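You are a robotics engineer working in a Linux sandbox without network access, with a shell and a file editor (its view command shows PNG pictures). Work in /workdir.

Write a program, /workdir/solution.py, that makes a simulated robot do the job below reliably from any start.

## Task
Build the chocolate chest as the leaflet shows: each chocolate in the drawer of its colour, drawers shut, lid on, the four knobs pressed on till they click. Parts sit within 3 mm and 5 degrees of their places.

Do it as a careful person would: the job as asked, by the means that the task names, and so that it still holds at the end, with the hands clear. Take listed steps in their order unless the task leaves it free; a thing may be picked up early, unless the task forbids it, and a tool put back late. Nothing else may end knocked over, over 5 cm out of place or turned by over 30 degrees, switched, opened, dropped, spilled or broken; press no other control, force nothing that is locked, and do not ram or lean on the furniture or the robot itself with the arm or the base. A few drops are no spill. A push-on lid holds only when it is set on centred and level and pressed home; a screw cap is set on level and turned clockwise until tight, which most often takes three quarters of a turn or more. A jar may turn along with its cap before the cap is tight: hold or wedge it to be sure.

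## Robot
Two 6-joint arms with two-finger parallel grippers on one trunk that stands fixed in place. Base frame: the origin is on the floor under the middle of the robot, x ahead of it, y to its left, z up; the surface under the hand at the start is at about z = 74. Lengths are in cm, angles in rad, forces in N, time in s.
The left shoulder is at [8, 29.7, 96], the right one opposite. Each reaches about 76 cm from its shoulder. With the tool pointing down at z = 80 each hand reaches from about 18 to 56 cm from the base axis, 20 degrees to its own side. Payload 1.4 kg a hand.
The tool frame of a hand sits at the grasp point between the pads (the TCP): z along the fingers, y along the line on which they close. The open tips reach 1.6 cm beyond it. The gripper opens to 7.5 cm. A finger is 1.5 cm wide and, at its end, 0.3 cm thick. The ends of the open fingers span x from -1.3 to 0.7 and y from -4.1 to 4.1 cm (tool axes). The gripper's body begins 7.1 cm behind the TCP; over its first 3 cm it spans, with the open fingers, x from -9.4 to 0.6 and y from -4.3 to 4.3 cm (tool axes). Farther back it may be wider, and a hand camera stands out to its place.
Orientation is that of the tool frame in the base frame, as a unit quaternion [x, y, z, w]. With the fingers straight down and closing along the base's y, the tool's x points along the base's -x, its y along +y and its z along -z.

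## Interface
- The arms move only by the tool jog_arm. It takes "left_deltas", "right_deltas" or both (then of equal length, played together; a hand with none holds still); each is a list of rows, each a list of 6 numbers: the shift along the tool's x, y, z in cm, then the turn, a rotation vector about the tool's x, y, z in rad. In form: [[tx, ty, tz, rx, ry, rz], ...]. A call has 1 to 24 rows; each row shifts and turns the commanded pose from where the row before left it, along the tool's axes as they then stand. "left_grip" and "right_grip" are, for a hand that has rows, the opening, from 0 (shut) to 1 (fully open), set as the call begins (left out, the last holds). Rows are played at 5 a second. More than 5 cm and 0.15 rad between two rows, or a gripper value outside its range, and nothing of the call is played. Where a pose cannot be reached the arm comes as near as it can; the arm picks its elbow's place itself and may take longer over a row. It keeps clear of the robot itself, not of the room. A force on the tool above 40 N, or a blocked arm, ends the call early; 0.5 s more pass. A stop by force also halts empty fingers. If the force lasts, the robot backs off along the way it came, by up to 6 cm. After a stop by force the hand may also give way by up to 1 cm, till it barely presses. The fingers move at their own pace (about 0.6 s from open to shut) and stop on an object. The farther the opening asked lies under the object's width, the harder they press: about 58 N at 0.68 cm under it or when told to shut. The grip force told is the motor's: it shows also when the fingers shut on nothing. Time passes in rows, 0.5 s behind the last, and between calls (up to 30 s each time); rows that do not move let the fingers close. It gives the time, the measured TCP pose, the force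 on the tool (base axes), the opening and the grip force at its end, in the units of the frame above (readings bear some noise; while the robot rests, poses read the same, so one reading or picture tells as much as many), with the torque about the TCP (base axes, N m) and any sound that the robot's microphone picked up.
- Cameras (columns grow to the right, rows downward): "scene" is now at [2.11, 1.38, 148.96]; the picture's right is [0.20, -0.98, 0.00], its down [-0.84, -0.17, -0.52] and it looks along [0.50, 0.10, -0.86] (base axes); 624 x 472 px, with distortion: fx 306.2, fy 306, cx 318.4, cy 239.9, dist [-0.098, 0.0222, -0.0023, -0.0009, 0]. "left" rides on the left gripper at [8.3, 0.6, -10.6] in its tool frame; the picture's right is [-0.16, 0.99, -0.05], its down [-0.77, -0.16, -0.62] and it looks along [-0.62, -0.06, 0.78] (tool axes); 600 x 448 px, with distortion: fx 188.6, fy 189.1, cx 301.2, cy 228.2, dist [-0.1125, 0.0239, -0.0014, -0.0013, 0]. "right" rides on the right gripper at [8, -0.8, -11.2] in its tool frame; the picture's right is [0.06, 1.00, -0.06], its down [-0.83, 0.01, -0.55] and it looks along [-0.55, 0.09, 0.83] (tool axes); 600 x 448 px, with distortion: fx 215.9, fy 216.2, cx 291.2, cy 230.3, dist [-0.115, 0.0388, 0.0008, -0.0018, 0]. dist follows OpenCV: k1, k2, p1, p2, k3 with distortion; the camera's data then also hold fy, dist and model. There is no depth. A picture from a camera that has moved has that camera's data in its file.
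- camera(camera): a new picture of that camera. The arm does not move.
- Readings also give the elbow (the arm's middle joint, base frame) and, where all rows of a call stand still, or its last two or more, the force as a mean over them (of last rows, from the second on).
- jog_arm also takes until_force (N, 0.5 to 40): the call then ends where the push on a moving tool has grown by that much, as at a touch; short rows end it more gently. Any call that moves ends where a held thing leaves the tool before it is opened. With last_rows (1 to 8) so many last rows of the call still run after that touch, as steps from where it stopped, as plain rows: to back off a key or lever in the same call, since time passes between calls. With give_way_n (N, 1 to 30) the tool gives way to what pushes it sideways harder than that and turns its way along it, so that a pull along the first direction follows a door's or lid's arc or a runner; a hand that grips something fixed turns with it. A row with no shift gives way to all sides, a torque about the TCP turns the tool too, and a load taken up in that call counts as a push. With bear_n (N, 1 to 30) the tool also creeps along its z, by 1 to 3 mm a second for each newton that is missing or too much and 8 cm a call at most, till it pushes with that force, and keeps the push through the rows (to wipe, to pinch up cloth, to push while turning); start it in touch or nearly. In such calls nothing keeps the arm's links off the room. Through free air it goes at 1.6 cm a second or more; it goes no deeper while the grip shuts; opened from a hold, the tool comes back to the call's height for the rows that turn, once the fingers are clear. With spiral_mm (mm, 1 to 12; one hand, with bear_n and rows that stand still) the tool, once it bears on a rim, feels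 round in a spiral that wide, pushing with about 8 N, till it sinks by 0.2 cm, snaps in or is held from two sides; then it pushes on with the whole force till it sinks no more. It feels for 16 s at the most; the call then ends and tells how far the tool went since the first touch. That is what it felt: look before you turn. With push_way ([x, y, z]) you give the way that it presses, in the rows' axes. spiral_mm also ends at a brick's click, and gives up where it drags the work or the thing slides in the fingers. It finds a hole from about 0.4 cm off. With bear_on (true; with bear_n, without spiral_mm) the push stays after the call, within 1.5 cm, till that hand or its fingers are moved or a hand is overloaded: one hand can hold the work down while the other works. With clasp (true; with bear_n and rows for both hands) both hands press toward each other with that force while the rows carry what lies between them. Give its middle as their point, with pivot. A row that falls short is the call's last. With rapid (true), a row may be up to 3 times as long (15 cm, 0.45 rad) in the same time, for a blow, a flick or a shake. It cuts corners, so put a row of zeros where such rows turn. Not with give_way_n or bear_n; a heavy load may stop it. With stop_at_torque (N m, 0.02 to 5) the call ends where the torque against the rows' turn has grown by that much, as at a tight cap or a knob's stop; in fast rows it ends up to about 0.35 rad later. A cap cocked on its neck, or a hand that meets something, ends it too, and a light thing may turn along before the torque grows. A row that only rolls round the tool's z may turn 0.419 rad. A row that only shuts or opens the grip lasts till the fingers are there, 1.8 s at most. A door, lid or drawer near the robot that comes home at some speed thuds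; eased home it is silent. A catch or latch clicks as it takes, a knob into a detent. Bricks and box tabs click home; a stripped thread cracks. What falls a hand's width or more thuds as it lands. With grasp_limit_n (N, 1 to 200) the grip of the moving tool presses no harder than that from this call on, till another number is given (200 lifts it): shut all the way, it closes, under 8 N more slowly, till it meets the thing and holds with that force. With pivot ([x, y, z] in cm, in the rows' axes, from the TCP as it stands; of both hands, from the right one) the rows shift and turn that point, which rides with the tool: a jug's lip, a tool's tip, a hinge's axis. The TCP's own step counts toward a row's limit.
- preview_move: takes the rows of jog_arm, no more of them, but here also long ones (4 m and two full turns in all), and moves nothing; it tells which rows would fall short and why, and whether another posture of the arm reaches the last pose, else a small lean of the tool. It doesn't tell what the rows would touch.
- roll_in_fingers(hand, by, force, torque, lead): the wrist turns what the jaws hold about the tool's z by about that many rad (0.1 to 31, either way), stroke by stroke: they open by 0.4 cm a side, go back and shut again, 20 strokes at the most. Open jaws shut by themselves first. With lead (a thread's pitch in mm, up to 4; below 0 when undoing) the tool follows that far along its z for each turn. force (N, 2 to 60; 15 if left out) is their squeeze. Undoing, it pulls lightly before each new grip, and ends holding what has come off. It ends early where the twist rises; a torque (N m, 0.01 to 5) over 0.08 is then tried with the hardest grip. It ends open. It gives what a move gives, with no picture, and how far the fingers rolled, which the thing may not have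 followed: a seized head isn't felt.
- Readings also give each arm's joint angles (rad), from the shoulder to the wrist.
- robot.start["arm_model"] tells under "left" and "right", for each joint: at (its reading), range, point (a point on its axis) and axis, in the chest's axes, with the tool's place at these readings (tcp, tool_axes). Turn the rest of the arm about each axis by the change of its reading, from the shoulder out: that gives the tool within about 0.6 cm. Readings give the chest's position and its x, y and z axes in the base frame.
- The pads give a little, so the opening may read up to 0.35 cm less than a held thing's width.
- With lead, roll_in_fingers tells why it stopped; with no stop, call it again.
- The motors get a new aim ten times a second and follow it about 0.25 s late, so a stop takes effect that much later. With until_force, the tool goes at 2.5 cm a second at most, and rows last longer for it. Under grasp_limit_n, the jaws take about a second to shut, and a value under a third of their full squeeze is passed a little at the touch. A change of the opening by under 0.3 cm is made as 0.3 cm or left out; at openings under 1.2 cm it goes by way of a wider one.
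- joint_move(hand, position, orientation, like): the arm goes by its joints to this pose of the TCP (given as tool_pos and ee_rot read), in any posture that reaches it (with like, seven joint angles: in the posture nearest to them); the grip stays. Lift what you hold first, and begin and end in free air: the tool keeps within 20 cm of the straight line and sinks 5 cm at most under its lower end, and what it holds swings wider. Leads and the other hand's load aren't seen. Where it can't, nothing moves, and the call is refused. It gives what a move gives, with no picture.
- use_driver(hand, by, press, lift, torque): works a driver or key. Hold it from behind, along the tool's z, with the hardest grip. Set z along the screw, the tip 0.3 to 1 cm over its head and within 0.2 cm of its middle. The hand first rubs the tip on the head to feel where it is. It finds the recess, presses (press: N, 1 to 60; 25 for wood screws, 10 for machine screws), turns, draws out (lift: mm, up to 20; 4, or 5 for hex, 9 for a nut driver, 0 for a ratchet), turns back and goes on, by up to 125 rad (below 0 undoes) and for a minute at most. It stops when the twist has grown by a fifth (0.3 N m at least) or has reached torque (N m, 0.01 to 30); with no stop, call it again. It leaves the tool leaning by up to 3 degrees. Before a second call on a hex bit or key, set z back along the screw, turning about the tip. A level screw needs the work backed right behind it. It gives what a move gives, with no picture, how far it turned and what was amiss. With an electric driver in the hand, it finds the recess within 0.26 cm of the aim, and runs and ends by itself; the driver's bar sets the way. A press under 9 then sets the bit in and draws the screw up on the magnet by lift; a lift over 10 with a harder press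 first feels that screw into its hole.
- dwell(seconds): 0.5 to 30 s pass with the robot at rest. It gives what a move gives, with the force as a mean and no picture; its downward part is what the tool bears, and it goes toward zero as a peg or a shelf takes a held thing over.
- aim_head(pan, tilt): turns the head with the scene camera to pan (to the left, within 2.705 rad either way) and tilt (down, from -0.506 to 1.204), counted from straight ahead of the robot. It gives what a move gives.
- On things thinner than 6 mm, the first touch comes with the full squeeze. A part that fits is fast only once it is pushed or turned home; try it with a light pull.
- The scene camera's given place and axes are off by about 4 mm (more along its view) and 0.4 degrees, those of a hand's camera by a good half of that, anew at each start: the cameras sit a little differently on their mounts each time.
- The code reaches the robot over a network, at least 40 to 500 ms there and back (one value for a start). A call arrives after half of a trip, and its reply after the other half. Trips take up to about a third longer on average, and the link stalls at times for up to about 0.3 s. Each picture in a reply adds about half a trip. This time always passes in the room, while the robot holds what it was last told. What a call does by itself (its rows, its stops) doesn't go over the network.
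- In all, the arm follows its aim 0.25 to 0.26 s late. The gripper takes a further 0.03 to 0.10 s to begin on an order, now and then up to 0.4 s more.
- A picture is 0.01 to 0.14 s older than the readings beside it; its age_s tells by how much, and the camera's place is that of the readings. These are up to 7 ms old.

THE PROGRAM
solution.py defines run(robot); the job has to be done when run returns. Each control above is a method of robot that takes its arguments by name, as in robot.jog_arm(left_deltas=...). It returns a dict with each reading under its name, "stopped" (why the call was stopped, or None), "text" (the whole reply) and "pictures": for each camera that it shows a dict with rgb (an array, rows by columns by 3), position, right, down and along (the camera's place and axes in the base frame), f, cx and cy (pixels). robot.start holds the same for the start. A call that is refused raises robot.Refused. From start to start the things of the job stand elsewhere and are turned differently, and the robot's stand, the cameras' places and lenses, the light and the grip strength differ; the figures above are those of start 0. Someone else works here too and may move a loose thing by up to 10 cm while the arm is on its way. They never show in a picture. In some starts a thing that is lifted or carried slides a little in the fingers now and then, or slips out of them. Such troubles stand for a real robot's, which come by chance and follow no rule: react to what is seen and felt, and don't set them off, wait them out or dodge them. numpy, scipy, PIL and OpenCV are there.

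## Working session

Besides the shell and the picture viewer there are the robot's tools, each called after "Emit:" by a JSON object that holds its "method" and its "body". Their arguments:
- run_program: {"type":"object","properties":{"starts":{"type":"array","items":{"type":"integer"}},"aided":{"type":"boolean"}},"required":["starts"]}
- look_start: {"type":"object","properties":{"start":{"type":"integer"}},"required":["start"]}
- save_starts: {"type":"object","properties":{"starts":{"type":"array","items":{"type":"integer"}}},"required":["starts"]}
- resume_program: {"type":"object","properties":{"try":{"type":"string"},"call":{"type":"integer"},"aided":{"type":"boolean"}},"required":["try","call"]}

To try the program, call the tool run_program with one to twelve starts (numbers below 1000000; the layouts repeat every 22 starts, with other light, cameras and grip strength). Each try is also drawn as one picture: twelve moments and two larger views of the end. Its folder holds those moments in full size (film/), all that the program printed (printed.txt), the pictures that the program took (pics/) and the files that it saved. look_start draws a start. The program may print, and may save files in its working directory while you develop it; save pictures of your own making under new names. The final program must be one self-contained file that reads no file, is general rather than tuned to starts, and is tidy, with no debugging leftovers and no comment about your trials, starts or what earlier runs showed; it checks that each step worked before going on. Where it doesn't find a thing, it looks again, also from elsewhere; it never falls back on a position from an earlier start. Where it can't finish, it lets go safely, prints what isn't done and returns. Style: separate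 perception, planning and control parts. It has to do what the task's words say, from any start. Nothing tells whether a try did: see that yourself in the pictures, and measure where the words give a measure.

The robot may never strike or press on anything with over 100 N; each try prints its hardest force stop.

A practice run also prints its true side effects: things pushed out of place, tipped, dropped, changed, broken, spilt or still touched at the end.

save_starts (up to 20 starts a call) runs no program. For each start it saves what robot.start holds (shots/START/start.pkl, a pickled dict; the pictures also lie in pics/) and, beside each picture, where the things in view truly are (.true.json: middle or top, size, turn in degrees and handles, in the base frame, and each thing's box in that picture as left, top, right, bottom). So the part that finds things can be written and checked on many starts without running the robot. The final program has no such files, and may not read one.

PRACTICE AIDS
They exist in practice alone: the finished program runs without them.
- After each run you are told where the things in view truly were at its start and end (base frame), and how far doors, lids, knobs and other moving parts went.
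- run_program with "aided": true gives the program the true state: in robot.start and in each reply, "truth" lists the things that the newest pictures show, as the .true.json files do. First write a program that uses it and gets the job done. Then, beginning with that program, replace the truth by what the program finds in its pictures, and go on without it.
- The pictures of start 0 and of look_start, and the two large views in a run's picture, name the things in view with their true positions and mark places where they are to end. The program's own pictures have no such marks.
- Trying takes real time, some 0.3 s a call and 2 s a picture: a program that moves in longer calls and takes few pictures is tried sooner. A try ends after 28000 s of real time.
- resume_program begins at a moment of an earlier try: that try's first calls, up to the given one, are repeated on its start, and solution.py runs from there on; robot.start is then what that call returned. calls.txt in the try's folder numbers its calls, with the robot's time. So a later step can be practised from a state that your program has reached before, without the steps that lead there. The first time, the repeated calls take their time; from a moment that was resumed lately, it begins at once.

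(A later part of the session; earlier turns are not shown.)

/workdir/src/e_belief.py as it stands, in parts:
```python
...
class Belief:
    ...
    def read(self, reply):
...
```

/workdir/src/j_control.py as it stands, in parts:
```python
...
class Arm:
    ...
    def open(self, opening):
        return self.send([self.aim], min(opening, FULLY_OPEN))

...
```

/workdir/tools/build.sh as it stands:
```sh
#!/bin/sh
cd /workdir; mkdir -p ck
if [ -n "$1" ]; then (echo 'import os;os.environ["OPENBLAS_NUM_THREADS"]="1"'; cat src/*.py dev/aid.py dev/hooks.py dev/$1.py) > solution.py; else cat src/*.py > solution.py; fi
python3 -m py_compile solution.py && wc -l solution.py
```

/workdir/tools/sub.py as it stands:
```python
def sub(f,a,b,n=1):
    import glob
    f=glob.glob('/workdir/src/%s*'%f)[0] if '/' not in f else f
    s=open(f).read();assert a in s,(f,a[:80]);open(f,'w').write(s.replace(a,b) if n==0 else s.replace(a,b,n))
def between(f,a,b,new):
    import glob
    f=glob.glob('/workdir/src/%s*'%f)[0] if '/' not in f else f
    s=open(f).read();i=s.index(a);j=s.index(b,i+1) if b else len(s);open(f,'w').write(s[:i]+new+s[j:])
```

Emit:
{"method": "run_program", "body": {"starts": [1037,1038,1039,1040,1048,1050,1052,1034], "aided": true}}

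```text
start 1037: the program ran to its end; ended at 92 s after 47 calls; force stops 0; side effects: none; picture: runs/082_start1037/film.png
truly, at the start (base frame, cm): chest carcass middle [50.8, 16.4, 79.0], turned 40.0 degrees; gold divider middle [49.8, 61.0, 77.0], turned 8.0 degrees; white shelf insert middle [29.3, 27.0, 76.6], turned -50.0 degrees; gold bow lid middle [53.6, -7.1, 76.3], turned -115.0 degrees; red paper drawer middle [49.4, 52.4, 76.4], turned -38.0 degrees; red foil chocolate middle [59.1, 5.9, 75.9], turned -25.0 degrees; purple paper drawer middle [40.0, 31.7, 76.4], turned -89.0 degrees; purple foil chocolate middle [61.5, 25.9, 75.9], turned 95.0 degrees; green paper drawer middle [39.1, 44.9, 76.4], turned -108.0 degrees; green foil chocolate middle [46.0, 26.9, 75.9], turned 113.0 degrees; blue paper drawer middle [61.4, 34.2, 76.4], turned -98.0 degrees; blue foil chocolate middle [32.9, -3.9, 75.9], turned -66.0 degrees; gold drawer knob middle [43.3, 3.3, 75.7], turned -47.0 degrees; gold drawer knob middle [39.8, 16.1, 75.7], turned 122.0 degrees; gold drawer knob middle [61.9, 39.9, 75.7], turned -26.0 degrees; gold drawer knob middle [50.0, 34.2, 75.7], turned -1.0 degrees
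truly, at the end (base frame, cm): chest carcass middle [50.8, 16.4, 79.0], turned 40.0 degrees; gold divider middle [49.8, 61.0, 77.0], turned 8.0 degrees; white shelf insert middle [29.3, 27.0, 76.6], turned -50.0 degrees; gold bow lid middle [53.6, -7.1, 76.3], turned -115.0 degrees; red paper drawer middle [49.4, 52.4, 76.4], turned -38.0 degrees; red foil chocolate middle [59.1, 5.9, 75.9], turned -25.0 degrees; purple paper drawer middle [40.0, 31.7, 76.4], turned -89.0 degrees; purple foil chocolate middle [61.5, 25.9, 75.9], turned 95.0 degrees; green paper drawer middle [39.1, 44.9, 76.4], turned -108.0 degrees; green foil chocolate middle [46.0, 26.9, 75.9], turned 113.0 degrees; blue paper drawer middle [61.4, 34.2, 76.4], turned -98.0 degrees; blue foil chocolate middle [32.9, -3.9, 75.9], turned -66.0 degrees; gold drawer knob middle [43.3, 3.3, 75.7], turned -47.0 degrees; gold drawer knob middle [39.8, 16.1, 75.7], turned 122.0 degrees; gold drawer knob middle [61.9, 39.9, 75.7], turned -26.0 degrees; gold drawer knob middle [50.0, 34.2, 75.7], turned -1.0 degrees
move
    arm = self.fetch(part, lambda hand, grasp: best_place(hand, grasp)[0])
  File "solution.py", line 2858, in fetch
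    if self.approach(arm, part, grasp):
       ~~~~~~~~~~~~~^^^^^^^^^^^^^^^^^^
  File "solution.py", line 3296, in g
    r=f(s,*a,**k)
  File "solution.py", line 2653, in approach
    arm.travel(q, opening_for(grasp, belief.scale))
    ~~~~~~~~~~^^^^^^^^^^^^^^^^^^^^^^^^^^^^^^^^^^^^^
  File "solution.py", line 2335, in travel
    gaps = [self.gap] + [opening] * (opening is not None and abs(opening - self.gap) > 0.3)
                        ~~~~~~~~~~^~~~~~~~~~~~~~~~~~~~~~~~~~~~~~~~~~~~~~~~~~~~~~~~~~~~~~~~~
TypeError: can't multiply sequence by non-int of type 'numpy.bool'

cpu 8 calls 47

start 1038: the program ran to its end; ended at 82 s after 47 calls; force stops 0; side effects: none; picture: runs/082_start1038/film.png
truly, at the start (base frame, cm): chest carcass middle [52.6, 11.1, 79.3], turned -16.0 degrees; gold divider middle [64.7, 43.4, 77.1], turned -14.0 degrees; white shelf insert middle [32.1, 10.7, 76.6], turned -120.0 degrees; gold bow lid middle [52.7, 46.5, 76.3], turned 7.0 degrees; red paper drawer middle [52.1, 34.4, 76.3], turned -104.0 degrees; red foil chocolate middle [61.2, -14.8, 75.8], turned -151.0 degrees; purple paper drawer middle [65.9, 19.2, 76.3], turned -78.0 degrees; purple foil chocolate middle [56.0, -6.8, 75.8], turned -24.0 degrees; green paper drawer middle [66.7, 33.2, 76.3], turned -101.0 degrees; green foil chocolate middle [43.8, -13.5, 75.8], turned -85.0 degrees; blue paper drawer middle [51.3, 24.6, 76.3], turned -83.0 degrees; blue foil chocolate middle [50.5, -0.6, 75.8], turned -17.0 degrees; gold drawer knob middle [45.1, -24.2, 75.6], turned -68.0 degrees; gold drawer knob middle [33.7, -4.4, 75.6], turned -57.0 degrees; gold drawer knob middle [46.0, -3.6, 75.6], turned 4.0 degrees; gold drawer knob middle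 [42.6, 33.2, 75.6], turned 140.0 degrees
truly, at the end (base frame, cm): chest carcass middle [52.6, 11.1, 79.3], turned -16.0 degrees; gold divider middle [64.7, 43.4, 77.1], turned -14.0 degrees; white shelf insert middle [32.1, 10.7, 76.6], turned -120.0 degrees; gold bow lid middle [52.7, 46.5, 76.3], turned 7.0 degrees; red paper drawer middle [52.1, 34.4, 76.3], turned -104.0 degrees; red foil chocolate middle [61.2, -14.8, 75.8], turned -151.0 degrees; purple paper drawer middle [65.9, 19.2, 76.3], turned -78.0 degrees; purple foil chocolate middle [56.0, -6.8, 75.8], turned -24.0 degrees; green paper drawer middle [66.7, 33.2, 76.3], turned -101.0 degrees; green foil chocolate middle [43.8, -13.5, 75.8], turned -85.0 degrees; blue paper drawer middle [51.3, 24.6, 76.3], turned -83.0 degrees; blue foil chocolate middle [50.5, -0.6, 75.8], turned -17.0 degrees; gold drawer knob middle [45.1, -24.2, 75.6], turned -68.0 degrees; gold drawer knob middle [33.7, -4.4, 75.6], turned -57.0 degrees; gold drawer knob middle [46.0, -3.6, 75.6], turned 4.0 degrees; gold drawer knob middle [42.6, 33.2, 75.6], turned 140.0 degrees
move
    arm = self.fetch(part, lambda hand, grasp: best_place(hand, grasp)[0])
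  File "solution.py", line 2858, in fetch
    if self.approach(arm, part, grasp):
       ~~~~~~~~~~~~~^^^^^^^^^^^^^^^^^^
  File "solution.py", line 3296, in g
    r=f(s,*a,**k)
  File "solution.py", line 2653, in approach
    arm.travel(q, opening_for(grasp, belief.scale))
    ~~~~~~~~~~^^^^^^^^^^^^^^^^^^^^^^^^^^^^^^^^^^^^^
  File "solution.py", line 2335, in travel
    gaps = [self.gap] + [opening] * (opening is not None and abs(opening - self.gap) > 0.3)
                        ~~~~~~~~~~^~~~~~~~~~~~~~~~~~~~~~~~~~~~~~~~~~~~~~~~~~~~~~~~~~~~~~~~~
TypeError: can't multiply sequence by non-int of type 'numpy.bool'

cpu 7 calls 47

start 1039: the program ran to its end; ended at 76 s after 45 calls; force stops 0; side effects: none; picture: runs/082_start1039/film.png
truly, at the start (base frame, cm): chest carcass middle [36.3, 15.3, 78.7], turned -139.0 degrees; gold divider middle [58.5, 48.0, 76.8], turned -5.0 degrees; white shelf insert middle [36.1, 38.1, 76.3], turned 89.0 degrees; gold bow lid middle [33.4, -16.5, 76.1], turned 21.0 degrees; green paper drawer middle [54.3, 24.8, 76.1], turned -102.0 degrees; green foil chocolate middle [55.8, -24.5, 75.6], turned -173.0 degrees; blue paper drawer middle [57.9, 32.9, 76.1], turned 94.0 degrees; blue foil chocolate middle [51.3, 3.4, 75.6], turned 130.0 degrees; purple paper drawer middle [44.8, 28.4, 76.1], turned -95.0 degrees; purple foil chocolate middle [58.6, 17.7, 75.6], turned -78.0 degrees; red paper drawer middle [46.5, 37.0, 76.1], turned 112.0 degrees; red foil chocolate middle [54.8, -14.6, 75.6], turned -143.0 degrees; gold drawer knob middle [55.7, 3.5, 75.5], turned 41.0 degrees; gold drawer knob middle [44.6, -5.3, 75.5], turned 93.0 degrees; gold drawer knob middle [38.2, -8.1, 75.5], turned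 -60.0 degrees; gold drawer knob middle [25.3, 0.6, 75.5], turned 146.0 degrees
truly, at the end (base frame, cm): chest carcass middle [36.3, 15.3, 78.7], turned -139.0 degrees; gold divider middle [58.5, 48.0, 76.8], turned -5.0 degrees; white shelf insert middle [36.1, 38.1, 76.3], turned 89.0 degrees; gold bow lid middle [33.4, -16.5, 76.1], turned 21.0 degrees; green paper drawer middle [54.3, 24.8, 76.1], turned -102.0 degrees; green foil chocolate middle [55.8, -24.5, 75.6], turned -173.0 degrees; blue paper drawer middle [57.9, 32.9, 76.1], turned 94.0 degrees; blue foil chocolate middle [51.3, 3.4, 75.6], turned 130.0 degrees; purple paper drawer middle [44.8, 28.4, 76.1], turned -95.0 degrees; purple foil chocolate middle [58.6, 17.7, 75.6], turned -78.0 degrees; red paper drawer middle [46.5, 37.0, 76.1], turned 112.0 degrees; red foil chocolate middle [54.8, -14.6, 75.6], turned -143.0 degrees; gold drawer knob middle [55.7, 3.5, 75.5], turned 41.0 degrees; gold drawer knob middle [44.6, -5.3, 75.5], turned 93.0 degrees; gold drawer knob middle [38.2, -8.1, 75.5], turned -60.0 degrees; gold drawer knob middle [25.3, 0.6, 75.5], turned 146.0 degrees
move
    arm = self.fetch(part, lambda hand, grasp: best_place(hand, grasp)[0])
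  File "solution.py", line 2858, in fetch
    if self.approach(arm, part, grasp):
       ~~~~~~~~~~~~~^^^^^^^^^^^^^^^^^^
  File "solution.py", line 3296, in g
    r=f(s,*a,**k)
  File "solution.py", line 2653, in approach
    arm.travel(q, opening_for(grasp, belief.scale))
    ~~~~~~~~~~^^^^^^^^^^^^^^^^^^^^^^^^^^^^^^^^^^^^^
  File "solution.py", line 2335, in travel
    gaps = [self.gap] + [opening] * (opening is not None and abs(opening - self.gap) > 0.3)
                        ~~~~~~~~~~^~~~~~~~~~~~~~~~~~~~~~~~~~~~~~~~~~~~~~~~~~~~~~~~~~~~~~~~~
TypeError: can't multiply sequence by non-int of type 'numpy.bool'

cpu 7 calls 45

start 1040: the program ran to its end; ended at 95 s after 46 calls; force stops 0; side effects: none; picture: runs/082_start1040/film.png
truly, at the start (base frame, cm): chest carcass middle [53.9, -4.5, 79.4], turned -174.0 degrees; gold divider middle [58.7, 32.5, 77.1], turned -7.0 degrees; white shelf insert middle [29.0, 39.0, 76.7], turned -124.0 degrees; gold bow lid middle [49.2, -38.9, 76.4], turned 112.0 degrees; red paper drawer middle [40.5, 14.5, 76.4], turned -109.0 degrees; red foil chocolate middle [30.4, -28.1, 75.9], turned -35.0 degrees; purple paper drawer middle [55.1, 11.0, 76.4], turned -116.0 degrees; purple foil chocolate middle [35.2, -3.4, 75.9], turned -59.0 degrees; green paper drawer middle [70.8, 16.5, 76.4], turned -116.0 degrees; green foil chocolate middle [28.6, -15.6, 75.9], turned -41.0 degrees; blue paper drawer middle [42.9, 24.1, 76.4], turned -58.0 degrees; blue foil chocolate middle [38.8, -7.9, 75.9], turned 104.0 degrees; gold drawer knob middle [53.0, -19.0, 75.7], turned -54.0 degrees; gold drawer knob middle [45.4, -20.4, 75.7], turned 120.0 degrees; gold drawer knob middle [47.9, 10.2, 75.7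], turned 159.0 degrees; gold drawer knob middle [42.0, 0.9, 75.7], turned -68.0 degrees
truly, at the end (base frame, cm): chest carcass middle [59.9, 1.6, 79.4], turned -174.0 degrees; gold divider middle [58.7, 32.5, 77.1], turned -7.0 degrees; white shelf insert middle [29.0, 39.0, 76.7], turned -124.0 degrees; gold bow lid middle [49.2, -38.9, 76.4], turned 112.0 degrees; red paper drawer middle [40.5, 14.5, 76.4], turned -109.0 degrees; red foil chocolate middle [30.4, -28.1, 75.9], turned -35.0 degrees; purple paper drawer middle [55.1, 11.0, 76.4], turned -116.0 degrees; purple foil chocolate middle [35.2, -3.4, 75.9], turned -59.0 degrees; green paper drawer middle [70.8, 16.5, 76.4], turned -116.0 degrees; green foil chocolate middle [28.6, -15.6, 75.9], turned -41.0 degrees; blue paper drawer middle [42.9, 24.1, 76.4], turned -58.0 degrees; blue foil chocolate middle [38.8, -7.9, 75.9], turned 104.0 degrees; gold drawer knob middle [53.0, -19.0, 75.7], turned -54.0 degrees; gold drawer knob middle [45.4, -20.4, 75.7], turned 120.0 degrees; gold drawer knob middle [47.9, 10.2, 75.7], turned 159.0 degrees; gold drawer knob middle [42.0, 0.9, 75.7], turned -68.0 degrees
move
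    arm = self.fetch(part, lambda hand, grasp: best_place(hand, grasp)[0])
  File "solution.py", line 2858, in fetch
    if self.approach(arm, part, grasp):
       ~~~~~~~~~~~~~^^^^^^^^^^^^^^^^^^
  File "solution.py", line 3296, in g
    r=f(s,*a,**k)
  File "solution.py", line 2653, in approach
    arm.travel(q, opening_for(grasp, belief.scale))
    ~~~~~~~~~~^^^^^^^^^^^^^^^^^^^^^^^^^^^^^^^^^^^^^
  File "solution.py", line 2335, in travel
    gaps = [self.gap] + [opening] * (opening is not None and abs(opening - self.gap) > 0.3)
                        ~~~~~~~~~~^~~~~~~~~~~~~~~~~~~~~~~~~~~~~~~~~~~~~~~~~~~~~~~~~~~~~~~~~
TypeError: can't multiply sequence by non-int of type 'numpy.bool'

cpu 8 calls 46

start 1048: the program ran to its end; ended at 89 s after 46 calls; force stops 0; side effects: none; picture: runs/082_start1048/film.png
truly, at the start (base frame, cm): chest carcass middle [54.8, 22.9, 77.7], turned 16.0 degrees; gold divider middle [44.8, 54.7, 75.7], turned 12.0 degrees; white shelf insert middle [24.2, 45.3, 75.2], turned -124.0 degrees; gold bow lid middle [58.7, -18.1, 74.9], turned -5.0 degrees; green paper drawer middle [51.5, 46.0, 75.0], turned -70.0 degrees; green foil chocolate middle [46.8, -2.6, 74.5], turned -80.0 degrees; purple paper drawer middle [53.1, 34.2, 75.0], turned -59.0 degrees; purple foil chocolate middle [40.1, -8.3, 74.5], turned -45.0 degrees; red paper drawer middle [37.6, 43.4, 75.0], turned -49.0 degrees; red foil chocolate middle [59.2, 12.5, 74.5], turned -108.0 degrees; blue paper drawer middle [37.3, 28.0, 75.0], turned -107.0 degrees; blue foil chocolate middle [36.9, 7.9, 74.5], turned 144.0 degrees; gold drawer knob middle [41.0, 17.3, 74.3], turned -147.0 degrees; gold drawer knob middle [42.7, 10.3, 74.3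], turned 68.0 degrees; gold drawer knob middle [62.6, -1.5, 74.3], turned 152.0 degrees; gold drawer knob middle [64.2, 4.0, 74.3], turned -159.0 degrees
truly, at the end (base frame, cm): chest carcass middle [50.8, 24.5, 77.7], turned 16.0 degrees; gold divider middle [44.8, 54.7, 75.7], turned 12.0 degrees; white shelf insert middle [24.2, 45.3, 75.2], turned -124.0 degrees; gold bow lid middle [58.7, -18.1, 74.9], turned -5.0 degrees; green paper drawer middle [51.5, 46.0, 75.0], turned -70.0 degrees; green foil chocolate middle [46.8, -2.6, 74.5], turned -80.0 degrees; purple paper drawer middle [53.1, 34.2, 75.0], turned -59.0 degrees; purple foil chocolate middle [40.1, -8.3, 74.5], turned -45.0 degrees; red paper drawer middle [37.6, 43.4, 75.0], turned -49.0 degrees; red foil chocolate middle [59.2, 12.5, 74.5], turned -108.0 degrees; blue paper drawer middle [37.3, 28.0, 75.0], turned -107.0 degrees; blue foil chocolate middle [36.9, 7.9, 74.5], turned 144.0 degrees; gold drawer knob middle [41.0, 17.3, 74.3], turned -147.0 degrees; gold drawer knob middle [42.7, 10.3, 74.3], turned 68.0 degrees; gold drawer knob middle [62.6, -1.5, 74.3], turned 152.0 degrees; gold drawer knob middle [64.2, 4.0, 74.3], turned -159.0 degrees
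move
    arm = self.fetch(part, lambda hand, grasp: best_place(hand, grasp)[0])
  File "solution.py", line 2858, in fetch
    if self.approach(arm, part, grasp):
       ~~~~~~~~~~~~~^^^^^^^^^^^^^^^^^^
  File "solution.py", line 3296, in g
    r=f(s,*a,**k)
  File "solution.py", line 2653, in approach
    arm.travel(q, opening_for(grasp, belief.scale))
    ~~~~~~~~~~^^^^^^^^^^^^^^^^^^^^^^^^^^^^^^^^^^^^^
  File "solution.py", line 2335, in travel
    gaps = [self.gap] + [opening] * (opening is not None and abs(opening - self.gap) > 0.3)
                        ~~~~~~~~~~^~~~~~~~~~~~~~~~~~~~~~~~~~~~~~~~~~~~~~~~~~~~~~~~~~~~~~~~~
TypeError: can't multiply sequence by non-int of type 'numpy.bool'

cpu 9 calls 46

start 1050: the program ran to its end; ended at 111 s after 54 calls; force stops 0; side effects: none; picture: runs/082_start1050/film.png
truly, at the start (base frame, cm): chest carcass middle [59.5, -4.2, 78.9], turned 121.0 degrees; gold divider middle [57.9, 37.5, 76.8], turned -1.0 degrees; white shelf insert middle [30.0, -32.6, 76.3], turned -98.0 degrees; gold bow lid middle [37.5, 35.8, 76.0], turned -153.0 degrees; blue paper drawer middle [46.6, 24.0, 76.1], turned -77.0 degrees; blue foil chocolate middle [33.5, 8.9, 75.6], turned -146.0 degrees; green paper drawer middle [59.8, 18.4, 76.1], turned -85.0 degrees; green foil chocolate middle [51.4, -22.3, 75.6], turned -55.0 degrees; purple paper drawer middle [65.6, 9.8, 76.1], turned -99.0 degrees; purple foil chocolate middle [47.8, -10.1, 75.6], turned -148.0 degrees; red paper drawer middle [44.4, 9.7, 76.1], turned -95.0 degrees; red foil chocolate middle [40.6, 1.7, 75.6], turned 81.0 degrees; gold drawer knob middle [42.2, -30.8, 75.4], turned 98.0 degrees; gold drawer knob middle [52.5, -18.3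, 75.4], turned -129.0 degrees; gold drawer knob middle [40.4, 15.4, 75.4], turned 177.0 degrees; gold drawer knob middle [63.0, -22.3, 75.4], turned -25.0 degrees
truly, at the end (base frame, cm): chest carcass middle [59.5, -4.2, 78.9], turned 121.0 degrees; gold divider middle [57.9, 37.5, 76.8], turned -1.0 degrees; white shelf insert middle [30.0, -32.6, 76.3], turned -98.0 degrees; gold bow lid middle [37.5, 35.8, 76.0], turned -153.0 degrees; blue paper drawer middle [46.6, 24.0, 76.1], turned -77.0 degrees; blue foil chocolate middle [33.5, 8.9, 75.6], turned -146.0 degrees; green paper drawer middle [59.8, 18.4, 76.1], turned -85.0 degrees; green foil chocolate middle [51.4, -22.3, 75.6], turned -55.0 degrees; purple paper drawer middle [65.6, 9.8, 76.1], turned -99.0 degrees; purple foil chocolate middle [47.8, -10.1, 75.6], turned -148.0 degrees; red paper drawer middle [44.4, 9.7, 76.1], turned -95.0 degrees; red foil chocolate middle [40.6, 1.7, 75.6], turned 81.0 degrees; gold drawer knob middle [42.2, -30.8, 75.4], turned 98.0 degrees; gold drawer knob middle [52.5, -18.3, 75.4], turned -129.0 degrees; gold drawer knob middle [40.4, 15.4, 75.4], turned 177.0 degrees; gold drawer knob middle [63.0, -22.3, 75.4], turned -25.0 degrees
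move
    arm = self.fetch(part, lambda hand, grasp: best_place(hand, grasp)[0])
  File "solution.py", line 2858, in fetch
    if self.approach(arm, part, grasp):
       ~~~~~~~~~~~~~^^^^^^^^^^^^^^^^^^
  File "solution.py", line 3296, in g
    r=f(s,*a,**k)
  File "solution.py", line 2653, in approach
    arm.travel(q, opening_for(grasp, belief.scale))
    ~~~~~~~~~~^^^^^^^^^^^^^^^^^^^^^^^^^^^^^^^^^^^^^
  File "solution.py", line 2335, in travel
    gaps = [self.gap] + [opening] * (opening is not None and abs(opening - self.gap) > 0.3)
                        ~~~~~~~~~~^~~~~~~~~~~~~~~~~~~~~~~~~~~~~~~~~~~~~~~~~~~~~~~~~~~~~~~~~
TypeError: can't multiply sequence by non-int of type 'numpy.bool'

cpu 8 calls 54

start 1052: the program ran to its end; ended at 77 s after 46 calls; force stops 0; side effects: none; picture: runs/082_start1052/film.png
truly, at the start (base frame, cm): chest carcass middle [56.4, 19.1, 79.3], turned -111.0 degrees; gold divider middle [49.4, 55.2, 77.0], turned 3.0 degrees; white shelf insert middle [31.8, 56.9, 76.6], turned 154.0 degrees; gold bow lid middle [52.2, -0.7, 76.2], turned -102.0 degrees; blue paper drawer middle [30.3, 43.1, 76.3], turned -82.0 degrees; blue foil chocolate middle [19.8, -0.6, 75.8], turned -30.0 degrees; green paper drawer middle [54.6, 44.2, 76.3], turned -118.0 degrees; green foil chocolate middle [41.8, 22.7, 75.8], turned -90.0 degrees; purple paper drawer middle [30.3, 31.1, 76.3], turned 60.0 degrees; purple foil chocolate middle [31.6, 9.5, 75.8], turned -27.0 degrees; red paper drawer middle [54.8, 32.8, 76.3], turned 102.0 degrees; red foil chocolate middle [39.2, 2.1, 75.8], turned 26.0 degrees; gold drawer knob middle [40.7, 12.1, 75.5], turned 164.0 degrees; gold drawer knob middle [25.4, 8.3, 75.5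], turned 146.0 degrees; gold drawer knob middle [43.5, -17.7, 75.5], turned 149.0 degrees; gold drawer knob middle [60.7, 1.7, 75.5], turned 66.0 degrees
truly, at the end (base frame, cm): chest carcass middle [56.4, 19.1, 79.3], turned -111.0 degrees; gold divider middle [49.4, 55.2, 77.0], turned 3.0 degrees; white shelf insert middle [31.8, 56.9, 76.6], turned 154.0 degrees; gold bow lid middle [52.2, -0.7, 76.2], turned -102.0 degrees; blue paper drawer middle [30.3, 43.1, 76.3], turned -82.0 degrees; blue foil chocolate middle [19.8, -0.6, 75.8], turned -30.0 degrees; green paper drawer middle [54.6, 44.2, 76.3], turned -118.0 degrees; green foil chocolate middle [41.8, 22.7, 75.8], turned -90.0 degrees; purple paper drawer middle [30.3, 31.1, 76.3], turned 60.0 degrees; purple foil chocolate middle [31.6, 9.5, 75.8], turned -27.0 degrees; red paper drawer middle [54.8, 32.8, 76.3], turned 102.0 degrees; red foil chocolate middle [39.2, 2.1, 75.8], turned 26.0 degrees; gold drawer knob middle [40.7, 12.1, 75.5], turned 164.0 degrees; gold drawer knob middle [25.4, 8.3, 75.5], turned 146.0 degrees; gold drawer knob middle [43.5, -17.7, 75.5], turned 149.0 degrees; gold drawer knob middle [60.7, 1.7, 75.5], turned 66.0 degrees
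move
    arm = self.fetch(part, lambda hand, grasp: best_place(hand, grasp)[0])
  File "solution.py", line 2858, in fetch
    if self.approach(arm, part, grasp):
       ~~~~~~~~~~~~~^^^^^^^^^^^^^^^^^^
  File "solution.py", line 3296, in g
    r=f(s,*a,**k)
  File "solution.py", line 2653, in approach
    arm.travel(q, opening_for(grasp, belief.scale))
    ~~~~~~~~~~^^^^^^^^^^^^^^^^^^^^^^^^^^^^^^^^^^^^^
  File "solution.py", line 2335, in travel
    gaps = [self.gap] + [opening] * (opening is not None and abs(opening - self.gap) > 0.3)
                        ~~~~~~~~~~^~~~~~~~~~~~~~~~~~~~~~~~~~~~~~~~~~~~~~~~~~~~~~~~~~~~~~~~~
TypeError: can't multiply sequence by non-int of type 'numpy.bool'

cpu 7 calls 46

start 1034: the program ran to its end; ended at 85 s after 47 calls; force stops 0; side effects: none; picture: runs/082_start1034/film.png
truly, at the start (base frame, cm): chest carcass middle [50.6, 8.3, 78.6], turned 124.0 degrees; gold divider middle [64.2, 48.1, 76.4], turned -6.0 degrees; white shelf insert middle [51.2, 55.6, 75.9], turned -113.0 degrees; gold bow lid middle [52.1, -21.5, 75.6], turned 166.0 degrees; red paper drawer middle [64.4, 26.1, 75.7], turned -115.0 degrees; red foil chocolate middle [63.4, -7.1, 75.2], turned -81.0 degrees; purple paper drawer middle [51.9, 42.5, 75.7], turned 68.0 degrees; purple foil chocolate middle [58.6, 21.2, 75.2], turned -68.0 degrees; green paper drawer middle [49.5, 22.2, 75.7], turned -105.0 degrees; green foil chocolate middle [31.7, 33.2, 75.2], turned 94.0 degrees; blue paper drawer middle [66.4, 36.7, 75.7], turned 83.0 degrees; blue foil chocolate middle [63.3, 7.7, 75.2], turned 151.0 degrees; gold drawer knob middle [38.7, 13.2, 75.0], turned 74.0 degrees; gold drawer knob middle [69.9, 19.5, 75.0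], turned -83.0 degrees; gold drawer knob middle [51.7, 28.5, 75.0], turned -90.0 degrees; gold drawer knob middle [31.8, -1.9, 75.0], turned -34.0 degrees
truly, at the end (base frame, cm): chest carcass middle [50.6, 8.3, 78.6], turned 124.0 degrees; gold divider middle [64.2, 48.1, 76.4], turned -6.0 degrees; white shelf insert middle [51.2, 55.6, 75.9], turned -113.0 degrees; gold bow lid middle [52.1, -21.5, 75.6], turned 166.0 degrees; red paper drawer middle [64.4, 26.1, 75.7], turned -115.0 degrees; red foil chocolate middle [63.4, -7.1, 75.2], turned -81.0 degrees; purple paper drawer middle [51.9, 42.5, 75.7], turned 68.0 degrees; purple foil chocolate middle [58.6, 21.2, 75.2], turned -68.0 degrees; green paper drawer middle [49.5, 22.2, 75.7], turned -105.0 degrees; green foil chocolate middle [31.7, 33.2, 75.2], turned 94.0 degrees; blue paper drawer middle [66.4, 36.7, 75.7], turned 83.0 degrees; blue foil chocolate middle [63.3, 7.7, 75.2], turned 151.0 degrees; gold drawer knob middle [38.7, 13.2, 75.0], turned 74.0 degrees; gold drawer knob middle [69.9, 19.5, 75.0], turned -83.0 degrees; gold drawer knob middle [51.7, 28.5, 75.0], turned -90.0 degrees; gold drawer knob middle [31.8, -1.9, 75.0], turned -34.0 degrees
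move
    arm = self.fetch(part, lambda hand, grasp: best_place(hand, grasp)[0])
  File "solution.py", line 2858, in fetch
    if self.approach(arm, part, grasp):
       ~~~~~~~~~~~~~^^^^^^^^^^^^^^^^^^
  File "solution.py", line 3296, in g
    r=f(s,*a,**k)
  File "solution.py", line 2653, in approach
    arm.travel(q, opening_for(grasp, belief.scale))
    ~~~~~~~~~~^^^^^^^^^^^^^^^^^^^^^^^^^^^^^^^^^^^^^
  File "solution.py", line 2335, in travel
    gaps = [self.gap] + [opening] * (opening is not None and abs(opening - self.gap) > 0.3)
                        ~~~~~~~~~~^~~~~~~~~~~~~~~~~~~~~~~~~~~~~~~~~~~~~~~~~~~~~~~~~~~~~~~~~
TypeError: can't multiply sequence by non-int of type 'numpy.bool'

cpu 7 calls 47
```

```bash
cd /workdir && python3 - <<'EOF'
exec(open('/workdir/tools/sub.py').read())
sub('j_','''        gaps = [self.gap] + [opening] * (opening is not None and abs(opening - self.gap) > 0.3)
''','''        gaps = [self.gap] if opening is None or abs(opening - self.gap) < 0.3 else [self.gap, opening]
''')
EOF
grep -nE "(\]|\)) \* \(?(not |[a-z_.]+ (!=|==|is|<|>)|with_|bool|has_|lies)" src/*.py | cut -c1-190; tools/build.sh x3
```

```text
src/d_picture.py:244:               * (middle >= left) * (middle > right))
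src/f_tracker.py:221:        return ON_PADS + np.array([0, 0.1, 0, 0.1, 0, 0.1]) * (part.kind == "lid")
src/h_planning.py:22:        self.bodies += [MOUNTING_BOARD] + belief.robot_bodies(other(hand)) * with_other_arm
src/h_planning.py:177:                if grasp.axes[0, 2] * side < -0.6]
src/h_planning.py:274:            turns = [UPRIGHT, rot_x(rad(14)), rot_x(rad(-14))] * (part.kind != "divider")
src/h_planning.py:290:    grasps = upright_grasps(part.kind) + turning_grasps(part.kind) * (not lies_upright(belief, part))
src/i_ways.py:84:    return [(np.eye(4), 0.0)] + [(HALF_TURN, 0.0)] * (kind != "drawer")
src/i_ways.py:119:    return Z * np.clip(CUP_DEPTH - tips, 0, 0.45) * (part.kind == "chocolate")
src/j_control.py:206:            furthest = np.where((move - furthest) * way > 0, move, furthest)
3392 solution.py
```

Emit:
{"method": "run_program", "body": {"starts": [1037], "aided": true}}

```text
start 1037: the program ran to its end; ended at 1600 s after 982 calls; force stops 0; side effects: none; picture: runs/083_start1037/film.png
truly, at the start (base frame, cm): chest carcass middle [50.8, 16.4, 79.0], turned 40.0 degrees; gold divider middle [49.8, 61.0, 77.0], turned 8.0 degrees; white shelf insert middle [29.3, 27.0, 76.6], turned -50.0 degrees; gold bow lid middle [53.6, -7.1, 76.3], turned -115.0 degrees; red paper drawer middle [49.4, 52.4, 76.4], turned -38.0 degrees; red foil chocolate middle [59.1, 5.9, 75.9], turned -25.0 degrees; purple paper drawer middle [40.0, 31.7, 76.4], turned -89.0 degrees; purple foil chocolate middle [61.5, 25.9, 75.9], turned 95.0 degrees; green paper drawer middle [39.1, 44.9, 76.4], turned -108.0 degrees; green foil chocolate middle [46.0, 26.9, 75.9], turned 113.0 degrees; blue paper drawer middle [61.4, 34.2,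 76.4], turned -98.0 degrees; blue foil chocolate middle [32.9, -3.9, 75.9], turned -66.0 degrees; gold drawer knob middle [43.3, 3.3, 75.7], turned -47.0 degrees; gold drawer knob middle [39.8, 16.1, 75.7], turned 122.0 degrees; gold drawer knob middle [61.9, 39.9, 75.7], turned -26.0 degrees; gold drawer knob middle [50.0, 34.2, 75.7], turned -1.0 degrees
truly, at the end (base frame, cm): chest carcass middle [42.7, -3.6, 79.0], turned -132.0 degrees; gold divider middle [42.9, -3.8, 77.2], turned -132.0 degrees; white shelf insert middle [42.9, -3.8, 80.6], turned -132.0 degrees; gold bow lid middle [42.8, -3.7, 83.9], turned -132.0 degrees; red paper drawer middle [44.6, -1.3, 77.1], turned -132.0 degrees; red foil chocolate middle [44.8, -1.4, 76.9], turned -131.0 degrees; purple paper drawer middle [40.7, -5.6, 77.1], turned -132.0 degrees; purple foil chocolate middle [40.9, -5.9, 76.9], turned 87.0 degrees; green paper drawer middle [44.6, -1.4, 80.6], turned -132.0 degrees; blue paper drawer middle [40.6, -5.6, 80.6], turned -133.0 degrees; gold drawer knob middle [41.8, 1.2, 80.6], turned 48.0 degrees; gold drawer knob middle [37.9, -3.1, 77.1], turned 48.0 degrees; gold drawer knob middle [41.9, 1.2, 77.1], turned 48.0 degrees; gold drawer knob middle [37.9, -3.0, 80.6], turned -133.0 degrees
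Setback: the knob has slipped out.
DONE
cpu 93 calls 982
```

Emit:
{"method": "run_program", "body": {"starts": [1038,1039,1040,1048,1050,1052,1034], "aided": true}}

```text
start 1038: the program ran to its end; ended at 1751 s after 1173 calls; force stops 0; side effects: none; picture: runs/084_start1038/film.png
truly, at the start (base frame, cm): chest carcass middle [52.6, 11.1, 79.3], turned -16.0 degrees; gold divider middle [64.7, 43.4, 77.1], turned -14.0 degrees; white shelf insert middle [32.1, 10.7, 76.6], turned -120.0 degrees; gold bow lid middle [52.7, 46.5, 76.3], turned 7.0 degrees; red paper drawer middle [52.1, 34.4, 76.3], turned -104.0 degrees; red foil chocolate middle [61.2, -14.8, 75.8], turned -151.0 degrees; purple paper drawer middle [65.9, 19.2, 76.3], turned -78.0 degrees; purple foil chocolate middle [56.0, -6.8, 75.8], turned -24.0 degrees; green paper drawer middle [66.7, 33.2, 76.3], turned -101.0 degrees; green foil chocolate middle [43.8, -13.5, 75.8], turned -85.0 degrees; blue paper drawer middle [51.3, 24.6, 76.3], turned -83.0 degrees; blue foil chocolate middle [50.5, -0.6, 75.8], turned -17.0 degrees; gold drawer knob middle [45.1, -24.2, 75.6], turned -68.0 degrees; gold drawer knob middle [33.7, -4.4, 75.6], turned -57.0 degrees; gold drawer knob middle [46.0, -3.6, 75.6], turned 4.0 degrees; gold drawer knob middle [42.6, 33.2, 75.6], turned 140.0 degrees
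truly, at the end (base frame, cm): chest carcass middle [43.8, 4.7, 79.3], turned -120.0 degrees; gold divider middle [43.9, 4.6, 77.3], turned -121.0 degrees; white shelf insert middle [44.0, 4.6, 81.1], turned -121.0 degrees; gold bow lid middle [43.9, 4.7, 84.9], turned -120.0 degrees; red paper drawer middle [45.3, 7.7, 77.2], turned -120.0 degrees; red foil chocolate middle [45.5, 7.6, 77.0], turned -174.0 degrees; purple paper drawer middle [41.9, 1.9, 77.2], turned -120.0 degrees; purple foil chocolate middle [42.2, 1.7, 77.0], turned 14.0 degrees; green paper drawer middle [45.3, 7.7, 81.2], turned -120.0 degrees; blue paper drawer middle [42.0, 2.0, 81.2], turned -120.0 degrees; gold drawer knob middle [38.3, 4.2, 81.2], turned -120.0 degrees; gold drawer knob middle [41.6, 9.9, 77.2], turned 60.0 degrees; gold drawer knob middle [41.6, 9.8, 81.2], turned -120.0 degrees; gold drawer knob middle [38.3, 4.1, 77.2], turned 60.0 degrees; large white cake slice middle [25.8, -60.7, 77.8], turned -91.0 degrees
Setback: the red chocolate does not sit right.
Setback: the red chocolate had fallen into a drawer.
Setback: the knob has slipped out.
DONE
cpu 132 calls 1173

start 1039: the program ran to its end; ended at 1303 s after 926 calls; force stops 0; side effects: none; picture: runs/084_start1039/film.png
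truly, at the start (base frame, cm): chest carcass middle [36.3, 15.3, 78.7], turned -139.0 degrees; gold divider middle [58.5, 48.0, 76.8], turned -5.0 degrees; white shelf insert middle [36.1, 38.1, 76.3], turned 89.0 degrees; gold bow lid middle [33.4, -16.5, 76.1], turned 21.0 degrees; green paper drawer middle [54.3, 24.8, 76.1], turned -102.0 degrees; green foil chocolate middle [55.8, -24.5, 75.6], turned -173.0 degrees; blue paper drawer middle [57.9, 32.9, 76.1], turned 94.0 degrees; blue foil chocolate middle [51.3, 3.4, 75.6], turned 130.0 degrees; purple paper drawer middle [44.8, 28.4, 76.1], turned -95.0 degrees; purple foil chocolate middle [58.6, 17.7, 75.6], turned -78.0 degrees; red paper drawer middle [46.5, 37.0, 76.1], turned 112.0 degrees; red foil chocolate middle [54.8, -14.6, 75.6], turned -143.0 degrees; gold drawer knob middle [55.7, 3.5, 75.5], turned 41.0 degrees; gold drawer knob middle [44.6, -5.3, 75.5], turned 93.0 degrees; gold drawer knob middle [38.2, -8.1, 75.5], turned -60.0 degrees; gold drawer knob middle [25.3, 0.6, 75.5], turned 146.0 degrees
truly, at the end (base frame, cm): chest carcass middle [44.8, 1.9, 78.7], turned -128.0 degrees; gold divider middle [44.9, 1.8, 77.0], turned -128.0 degrees; white shelf insert middle [45.0, 1.8, 80.3], turned 52.0 degrees; gold bow lid middle [44.8, 1.8, 83.6], turned 52.0 degrees; green paper drawer middle [46.5, 4.4, 76.9], turned -128.0 degrees; green foil chocolate middle [46.8, 4.2, 76.7], turned 153.0 degrees; blue paper drawer middle [42.9, -0.3, 76.9], turned -128.0 degrees; blue foil chocolate middle [43.1, -0.4, 76.7], turned -136.0 degrees; purple paper drawer middle [46.4, 4.2, 80.3], turned -128.0 degrees; red paper drawer middle [42.9, -0.1, 80.3], turned -128.0 degrees; gold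 drawer knob middle [40.0, 2.2, 80.3], turned -128.0 degrees; gold drawer knob middle [43.6, 6.6, 76.9], turned 52.0 degrees; gold drawer knob middle [43.5, 6.5, 80.3], turned 52.0 degrees; gold drawer knob middle [39.9, 2.0, 76.9], turned 52.0 degrees
Setback: the hand does not get to the purple chocolate.
DONE
cpu 91 calls 926

start 1040: the program ran to its end; ended at 1864 s after 1074 calls; force stops 0; side effects: none; picture: runs/084_start1040/film.png
truly, at the start (base frame, cm): chest carcass middle [53.9, -4.5, 79.4], turned -174.0 degrees; gold divider middle [58.7, 32.5, 77.1], turned -7.0 degrees; white shelf insert middle [29.0, 39.0, 76.7], turned -124.0 degrees; gold bow lid middle [49.2, -38.9, 76.4], turned 112.0 degrees; red paper drawer middle [40.5, 14.5, 76.4], turned -109.0 degrees; red foil chocolate middle [30.4, -28.1, 75.9], turned -35.0 degrees; purple paper drawer middle [55.1, 11.0, 76.4], turned -116.0 degrees; purple foil chocolate middle [35.2, -3.4, 75.9], turned -59.0 degrees; green paper drawer middle [70.8, 16.5, 76.4], turned -116.0 degrees; green foil chocolate middle [28.6, -15.6, 75.9], turned -41.0 degrees; blue paper drawer middle [42.9, 24.1, 76.4], turned -58.0 degrees; blue foil chocolate middle [38.8, -7.9, 75.9], turned 104.0 degrees; gold drawer knob middle [53.0, -19.0, 75.7], turned -54.0 degrees; gold drawer knob middle [45.4, -20.4, 75.7], turned 120.0 degrees; gold drawer knob middle [47.9, 10.2, 75.7], turned 159.0 degrees; gold drawer knob middle [42.0, 0.9, 75.7], turned -68.0 degrees
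truly, at the end (base frame, cm): chest carcass middle [40.0, -1.9, 79.4], turned -132.0 degrees; gold divider middle [40.1, -2.1, 77.3], turned -132.0 degrees; white shelf insert middle [40.2, -2.1, 81.1], turned -132.0 degrees; gold bow lid middle [40.0, -2.1, 84.8], turned 48.0 degrees; red paper drawer middle [41.9, 0.5, 77.2], turned -132.0 degrees; red foil chocolate middle [42.2, 0.5, 77.0], turned -113.0 degrees; purple paper drawer middle [37.7, -4.2, 77.2], turned -132.0 degrees; purple foil chocolate middle [38.0, -4.5, 77.0], turned 48.0 degrees; green paper drawer middle [42.0, 0.6, 81.2], turned -132.0 degrees; blue paper drawer middle [37.8, -4.1, 81.2], turned -132.0 degrees; gold drawer knob middle [34.7, -1.3, 81.1], turned -132.0 degrees; gold drawer knob middle [34.6, -1.4, 77.2], turned 48.0 degrees; gold drawer knob middle [38.8, 3.3, 77.2], turned 48.0 degrees; gold drawer knob middle [38.9, 3.3, 81.1], turned 48.0 degrees
DONE
cpu 109 calls 1074

start 1048: the program ran to its end; ended at 1857 s after 1243 calls; force stops 0; side effects: none; picture: runs/084_start1048/film.png
truly, at the start (base frame, cm): chest carcass middle [54.8, 22.9, 77.7], turned 16.0 degrees; gold divider middle [44.8, 54.7, 75.7], turned 12.0 degrees; white shelf insert middle [24.2, 45.3, 75.2], turned -124.0 degrees; gold bow lid middle [58.7, -18.1, 74.9], turned -5.0 degrees; green paper drawer middle [51.5, 46.0, 75.0], turned -70.0 degrees; green foil chocolate middle [46.8, -2.6, 74.5], turned -80.0 degrees; purple paper drawer middle [53.1, 34.2, 75.0], turned -59.0 degrees; purple foil chocolate middle [40.1, -8.3, 74.5], turned -45.0 degrees; red paper drawer middle [37.6, 43.4, 75.0], turned -49.0 degrees; red foil chocolate middle [59.2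, 12.5, 74.5], turned -108.0 degrees; blue paper drawer middle [37.3, 28.0, 75.0], turned -107.0 degrees; blue foil chocolate middle [36.9, 7.9, 74.5], turned 144.0 degrees; gold drawer knob middle [41.0, 17.3, 74.3], turned -147.0 degrees; gold drawer knob middle [42.7, 10.3, 74.3], turned 68.0 degrees; gold drawer knob middle [62.6, -1.5, 74.3], turned 152.0 degrees; gold drawer knob middle [64.2, 4.0, 74.3], turned -159.0 degrees
truly, at the end (base frame, cm): chest carcass middle [39.6, -4.3, 77.7], turned -138.0 degrees; gold divider middle [39.7, -4.4, 75.9], turned -138.0 degrees; white shelf insert middle [39.7, -4.5, 79.3], turned 42.0 degrees; gold bow lid middle [39.7, -4.3, 82.8], turned 42.0 degrees; green paper drawer middle [41.7, -2.1, 75.8], turned -138.0 degrees; green foil chocolate middle [41.9, -2.2, 75.6], turned -150.0 degrees; purple paper drawer middle [37.3, -6.1, 75.8], turned -138.0 degrees; purple foil chocolate middle [37.4, -6.4, 75.6], turned -28.0 degrees; red paper drawer middle [41.6, -2.2, 79.4], turned -138.0 degrees; blue paper drawer middle [37.2, -6.2, 79.4], turned -138.0 degrees; gold drawer knob middle [39.1, 0.8, 75.8], turned 42.0 degrees; gold drawer knob middle [34.7, -3.2, 75.8], turned 42.0 degrees; gold drawer knob middle [39.0, 0.6, 79.4], turned -138.0 degrees; gold drawer knob middle [34.6, -3.3, 79.4], turned 42.0 degrees
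Setback: the chest has been moved.
DONE
cpu 121 calls 1243

start 1050: the program ran to its end; ended at 1888 s after 1046 calls; force stops 0; side effects: none; picture: runs/084_start1050/film.png
truly, at the start (base frame, cm): chest carcass middle [59.5, -4.2, 78.9], turned 121.0 degrees; gold divider middle [57.9, 37.5, 76.8], turned -1.0 degrees; white shelf insert middle [30.0, -32.6, 76.3], turned -98.0 degrees; gold bow lid middle [37.5, 35.8, 76.0], turned -153.0 degrees; blue paper drawer middle [46.6, 24.0, 76.1], turned -77.0 degrees; blue foil chocolate middle [33.5, 8.9, 75.6], turned -146.0 degrees; green paper drawer middle [59.8, 18.4, 76.1], turned -85.0 degrees; green foil chocolate middle [51.4, -22.3, 75.6], turned -55.0 degrees; purple paper drawer middle [65.6, 9.8, 76.1], turned -99.0 degrees; purple foil chocolate middle [47.8, -10.1, 75.6], turned -148.0 degrees; red paper drawer middle [44.4, 9.7, 76.1], turned -95.0 degrees; red foil chocolate middle [40.6, 1.7, 75.6], turned 81.0 degrees; gold drawer knob middle [42.2, -30.8, 75.4], turned 98.0 degrees; gold drawer knob middle [52.5, -18.3, 75.4], turned -129.0 degrees; gold drawer knob middle [40.4, 15.4, 75.4], turned 177.0 degrees; gold drawer knob middle [63.0, -22.3, 75.4], turned -25.0 degrees
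truly, at the end (base frame, cm): chest carcass middle [42.3, -3.9, 78.9], turned -129.0 degrees; gold divider middle [42.4, -4.0, 77.0], turned -129.0 degrees; white shelf insert middle [42.5, -4.0, 80.6], turned -129.0 degrees; gold bow lid middle [42.5, -4.0, 84.2], turned -129.0 degrees; blue paper drawer middle [44.1, -1.4, 76.9], turned -129.0 degrees; blue foil chocolate middle [44.3, -1.5, 76.7], turned 158.0 degrees; green paper drawer middle [40.1, -6.2, 76.9], turned -129.0 degrees; green foil chocolate middle [40.4, -6.5, 76.7], turned -31.0 degrees; purple paper drawer middle [44.2, -1.3, 80.6], turned -129.0 degrees; red paper drawer middle [40.2, -6.2, 80.6], turned -129.0 degrees; gold drawer knob middle [41.0, 1.1, 76.9], turned 51.0 degrees; gold drawer knob middle [41.0, 1.2, 80.6], turned -129.0 degrees; gold drawer knob middle [37.0, -3.7, 76.9], turned 51.0 degrees; gold drawer knob middle [37.1, -3.6, 80.6], turned -129.0 degrees
Setback: the purple drawer has slipped out.
DONE
cpu 142 calls 1046

start 1052: the program ran to its end; ended at 1335 s after 981 calls; force stops 0; side effects: none; picture: runs/084_start1052/film.png
truly, at the start (base frame, cm): chest carcass middle [56.4, 19.1, 79.3], turned -111.0 degrees; gold divider middle [49.4, 55.2, 77.0], turned 3.0 degrees; white shelf insert middle [31.8, 56.9, 76.6], turned 154.0 degrees; gold bow lid middle [52.2, -0.7, 76.2], turned -102.0 degrees; blue paper drawer middle [30.3, 43.1, 76.3], turned -82.0 degrees; blue foil chocolate middle [19.8, -0.6, 75.8], turned -30.0 degrees; green paper drawer middle [54.6, 44.2, 76.3], turned -118.0 degrees; green foil chocolate middle [41.8, 22.7, 75.8], turned -90.0 degrees; purple paper drawer middle [30.3, 31.1, 76.3], turned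 60.0 degrees; purple foil chocolate middle [31.6, 9.5, 75.8], turned -27.0 degrees; red paper drawer middle [54.8, 32.8, 76.3], turned 102.0 degrees; red foil chocolate middle [39.2, 2.1, 75.8], turned 26.0 degrees; gold drawer knob middle [40.7, 12.1, 75.5], turned 164.0 degrees; gold drawer knob middle [25.4, 8.3, 75.5], turned 146.0 degrees; gold drawer knob middle [43.5, -17.7, 75.5], turned 149.0 degrees; gold drawer knob middle [60.7, 1.7, 75.5], turned 66.0 degrees
truly, at the end (base frame, cm): chest carcass middle [39.5, -5.1, 79.3], turned -135.0 degrees; gold divider middle [39.7, -5.2, 77.3], turned -134.0 degrees; white shelf insert middle [39.7, -5.3, 81.1], turned 45.0 degrees; gold bow lid middle [39.8, -5.3, 84.9], turned 46.0 degrees; blue paper drawer middle [41.7, -2.6, 77.2], turned -134.0 degrees; blue foil chocolate middle [42.0, -2.9, 76.9], turned -149.0 degrees; green paper drawer middle [37.0, -7.3, 77.2], turned -135.0 degrees; green foil chocolate middle [37.2, -7.5, 76.9], turned -40.0 degrees; purple paper drawer middle [41.7, -2.6, 81.1], turned -135.0 degrees; red paper drawer middle [37.1, -7.3, 81.1], turned -135.0 degrees; gold drawer knob middle [34.1, -4.3, 81.1], turned 45.0 degrees; gold drawer knob middle [34.0, -4.3, 77.2], turned 45.0 degrees; gold drawer knob middle [38.7, 0.4, 81.1], turned -135.0 degrees; gold drawer knob middle [38.7, 0.4, 77.2], turned 46.0 degrees
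DONE
cpu 88 calls 981

start 1034: the program ran to its end; ended at 1613 s after 1085 calls; force stops 0; side effects: none; picture: runs/084_start1034/film.png
truly, at the start (base frame, cm): chest carcass middle [50.6, 8.3, 78.6], turned 124.0 degrees; gold divider middle [64.2, 48.1, 76.4], turned -6.0 degrees; white shelf insert middle [51.2, 55.6, 75.9], turned -113.0 degrees; gold bow lid middle [52.1, -21.5, 75.6], turned 166.0 degrees; red paper drawer middle [64.4, 26.1, 75.7], turned -115.0 degrees; red foil chocolate middle [63.4, -7.1, 75.2], turned -81.0 degrees; purple paper drawer middle [51.9, 42.5, 75.7], turned 68.0 degrees; purple foil chocolate middle [58.6, 21.2, 75.2], turned -68.0 degrees; green paper drawer middle [49.5, 22.2, 75.7], turned -105.0 degrees; green foil chocolate middle [31.7, 33.2, 75.2], turned 94.0 degrees; blue paper drawer middle [66.4, 36.7, 75.7], turned 83.0 degrees; blue foil chocolate middle [63.3, 7.7, 75.2], turned 151.0 degrees; gold drawer knob middle [38.7, 13.2, 75.0], turned 74.0 degrees; gold drawer knob middle [69.9, 19.5, 75.0], turned -83.0 degrees; gold drawer knob middle [51.7, 28.5, 75.0], turned -90.0 degrees; gold drawer knob middle [31.8, -1.9, 75.0], turned -34.0 degrees
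truly, at the end (base frame, cm): chest carcass middle [38.7, -3.8, 78.6], turned -135.0 degrees; gold divider middle [38.9, -4.0, 76.6], turned -135.0 degrees; white shelf insert middle [39.0, -4.0, 80.2], turned -135.0 degrees; gold bow lid middle [39.0, -3.9, 83.8], turned 45.0 degrees; red paper drawer middle [40.9, -1.4, 76.5], turned -135.0 degrees; red foil chocolate middle [41.3, -1.7, 76.3], turned 170.0 degrees; purple paper drawer middle [36.5, -5.9, 76.5], turned -135.0 degrees; purple foil chocolate middle [36.6, -6.0, 76.3], turned -23.0 degrees; green paper drawer middle [40.9, -1.4, 80.3], turned -135.0 degrees; blue paper drawer middle [36.5, -5.8, 80.3], turned -135.0 degrees; gold drawer knob middle [33.6, -3.0, 80.3], turned 45.0 degrees; gold drawer knob middle [38.1, 1.5, 80.3], turned -135.0 degrees; gold drawer knob middle [38.1, 1.5, 76.5], turned -135.0 degrees; gold drawer knob middle [33.6, -3.0, 76.5], turned -135.0 degrees
Setback: the knob has slipped out.
DONE
cpu 99 calls 1085
```

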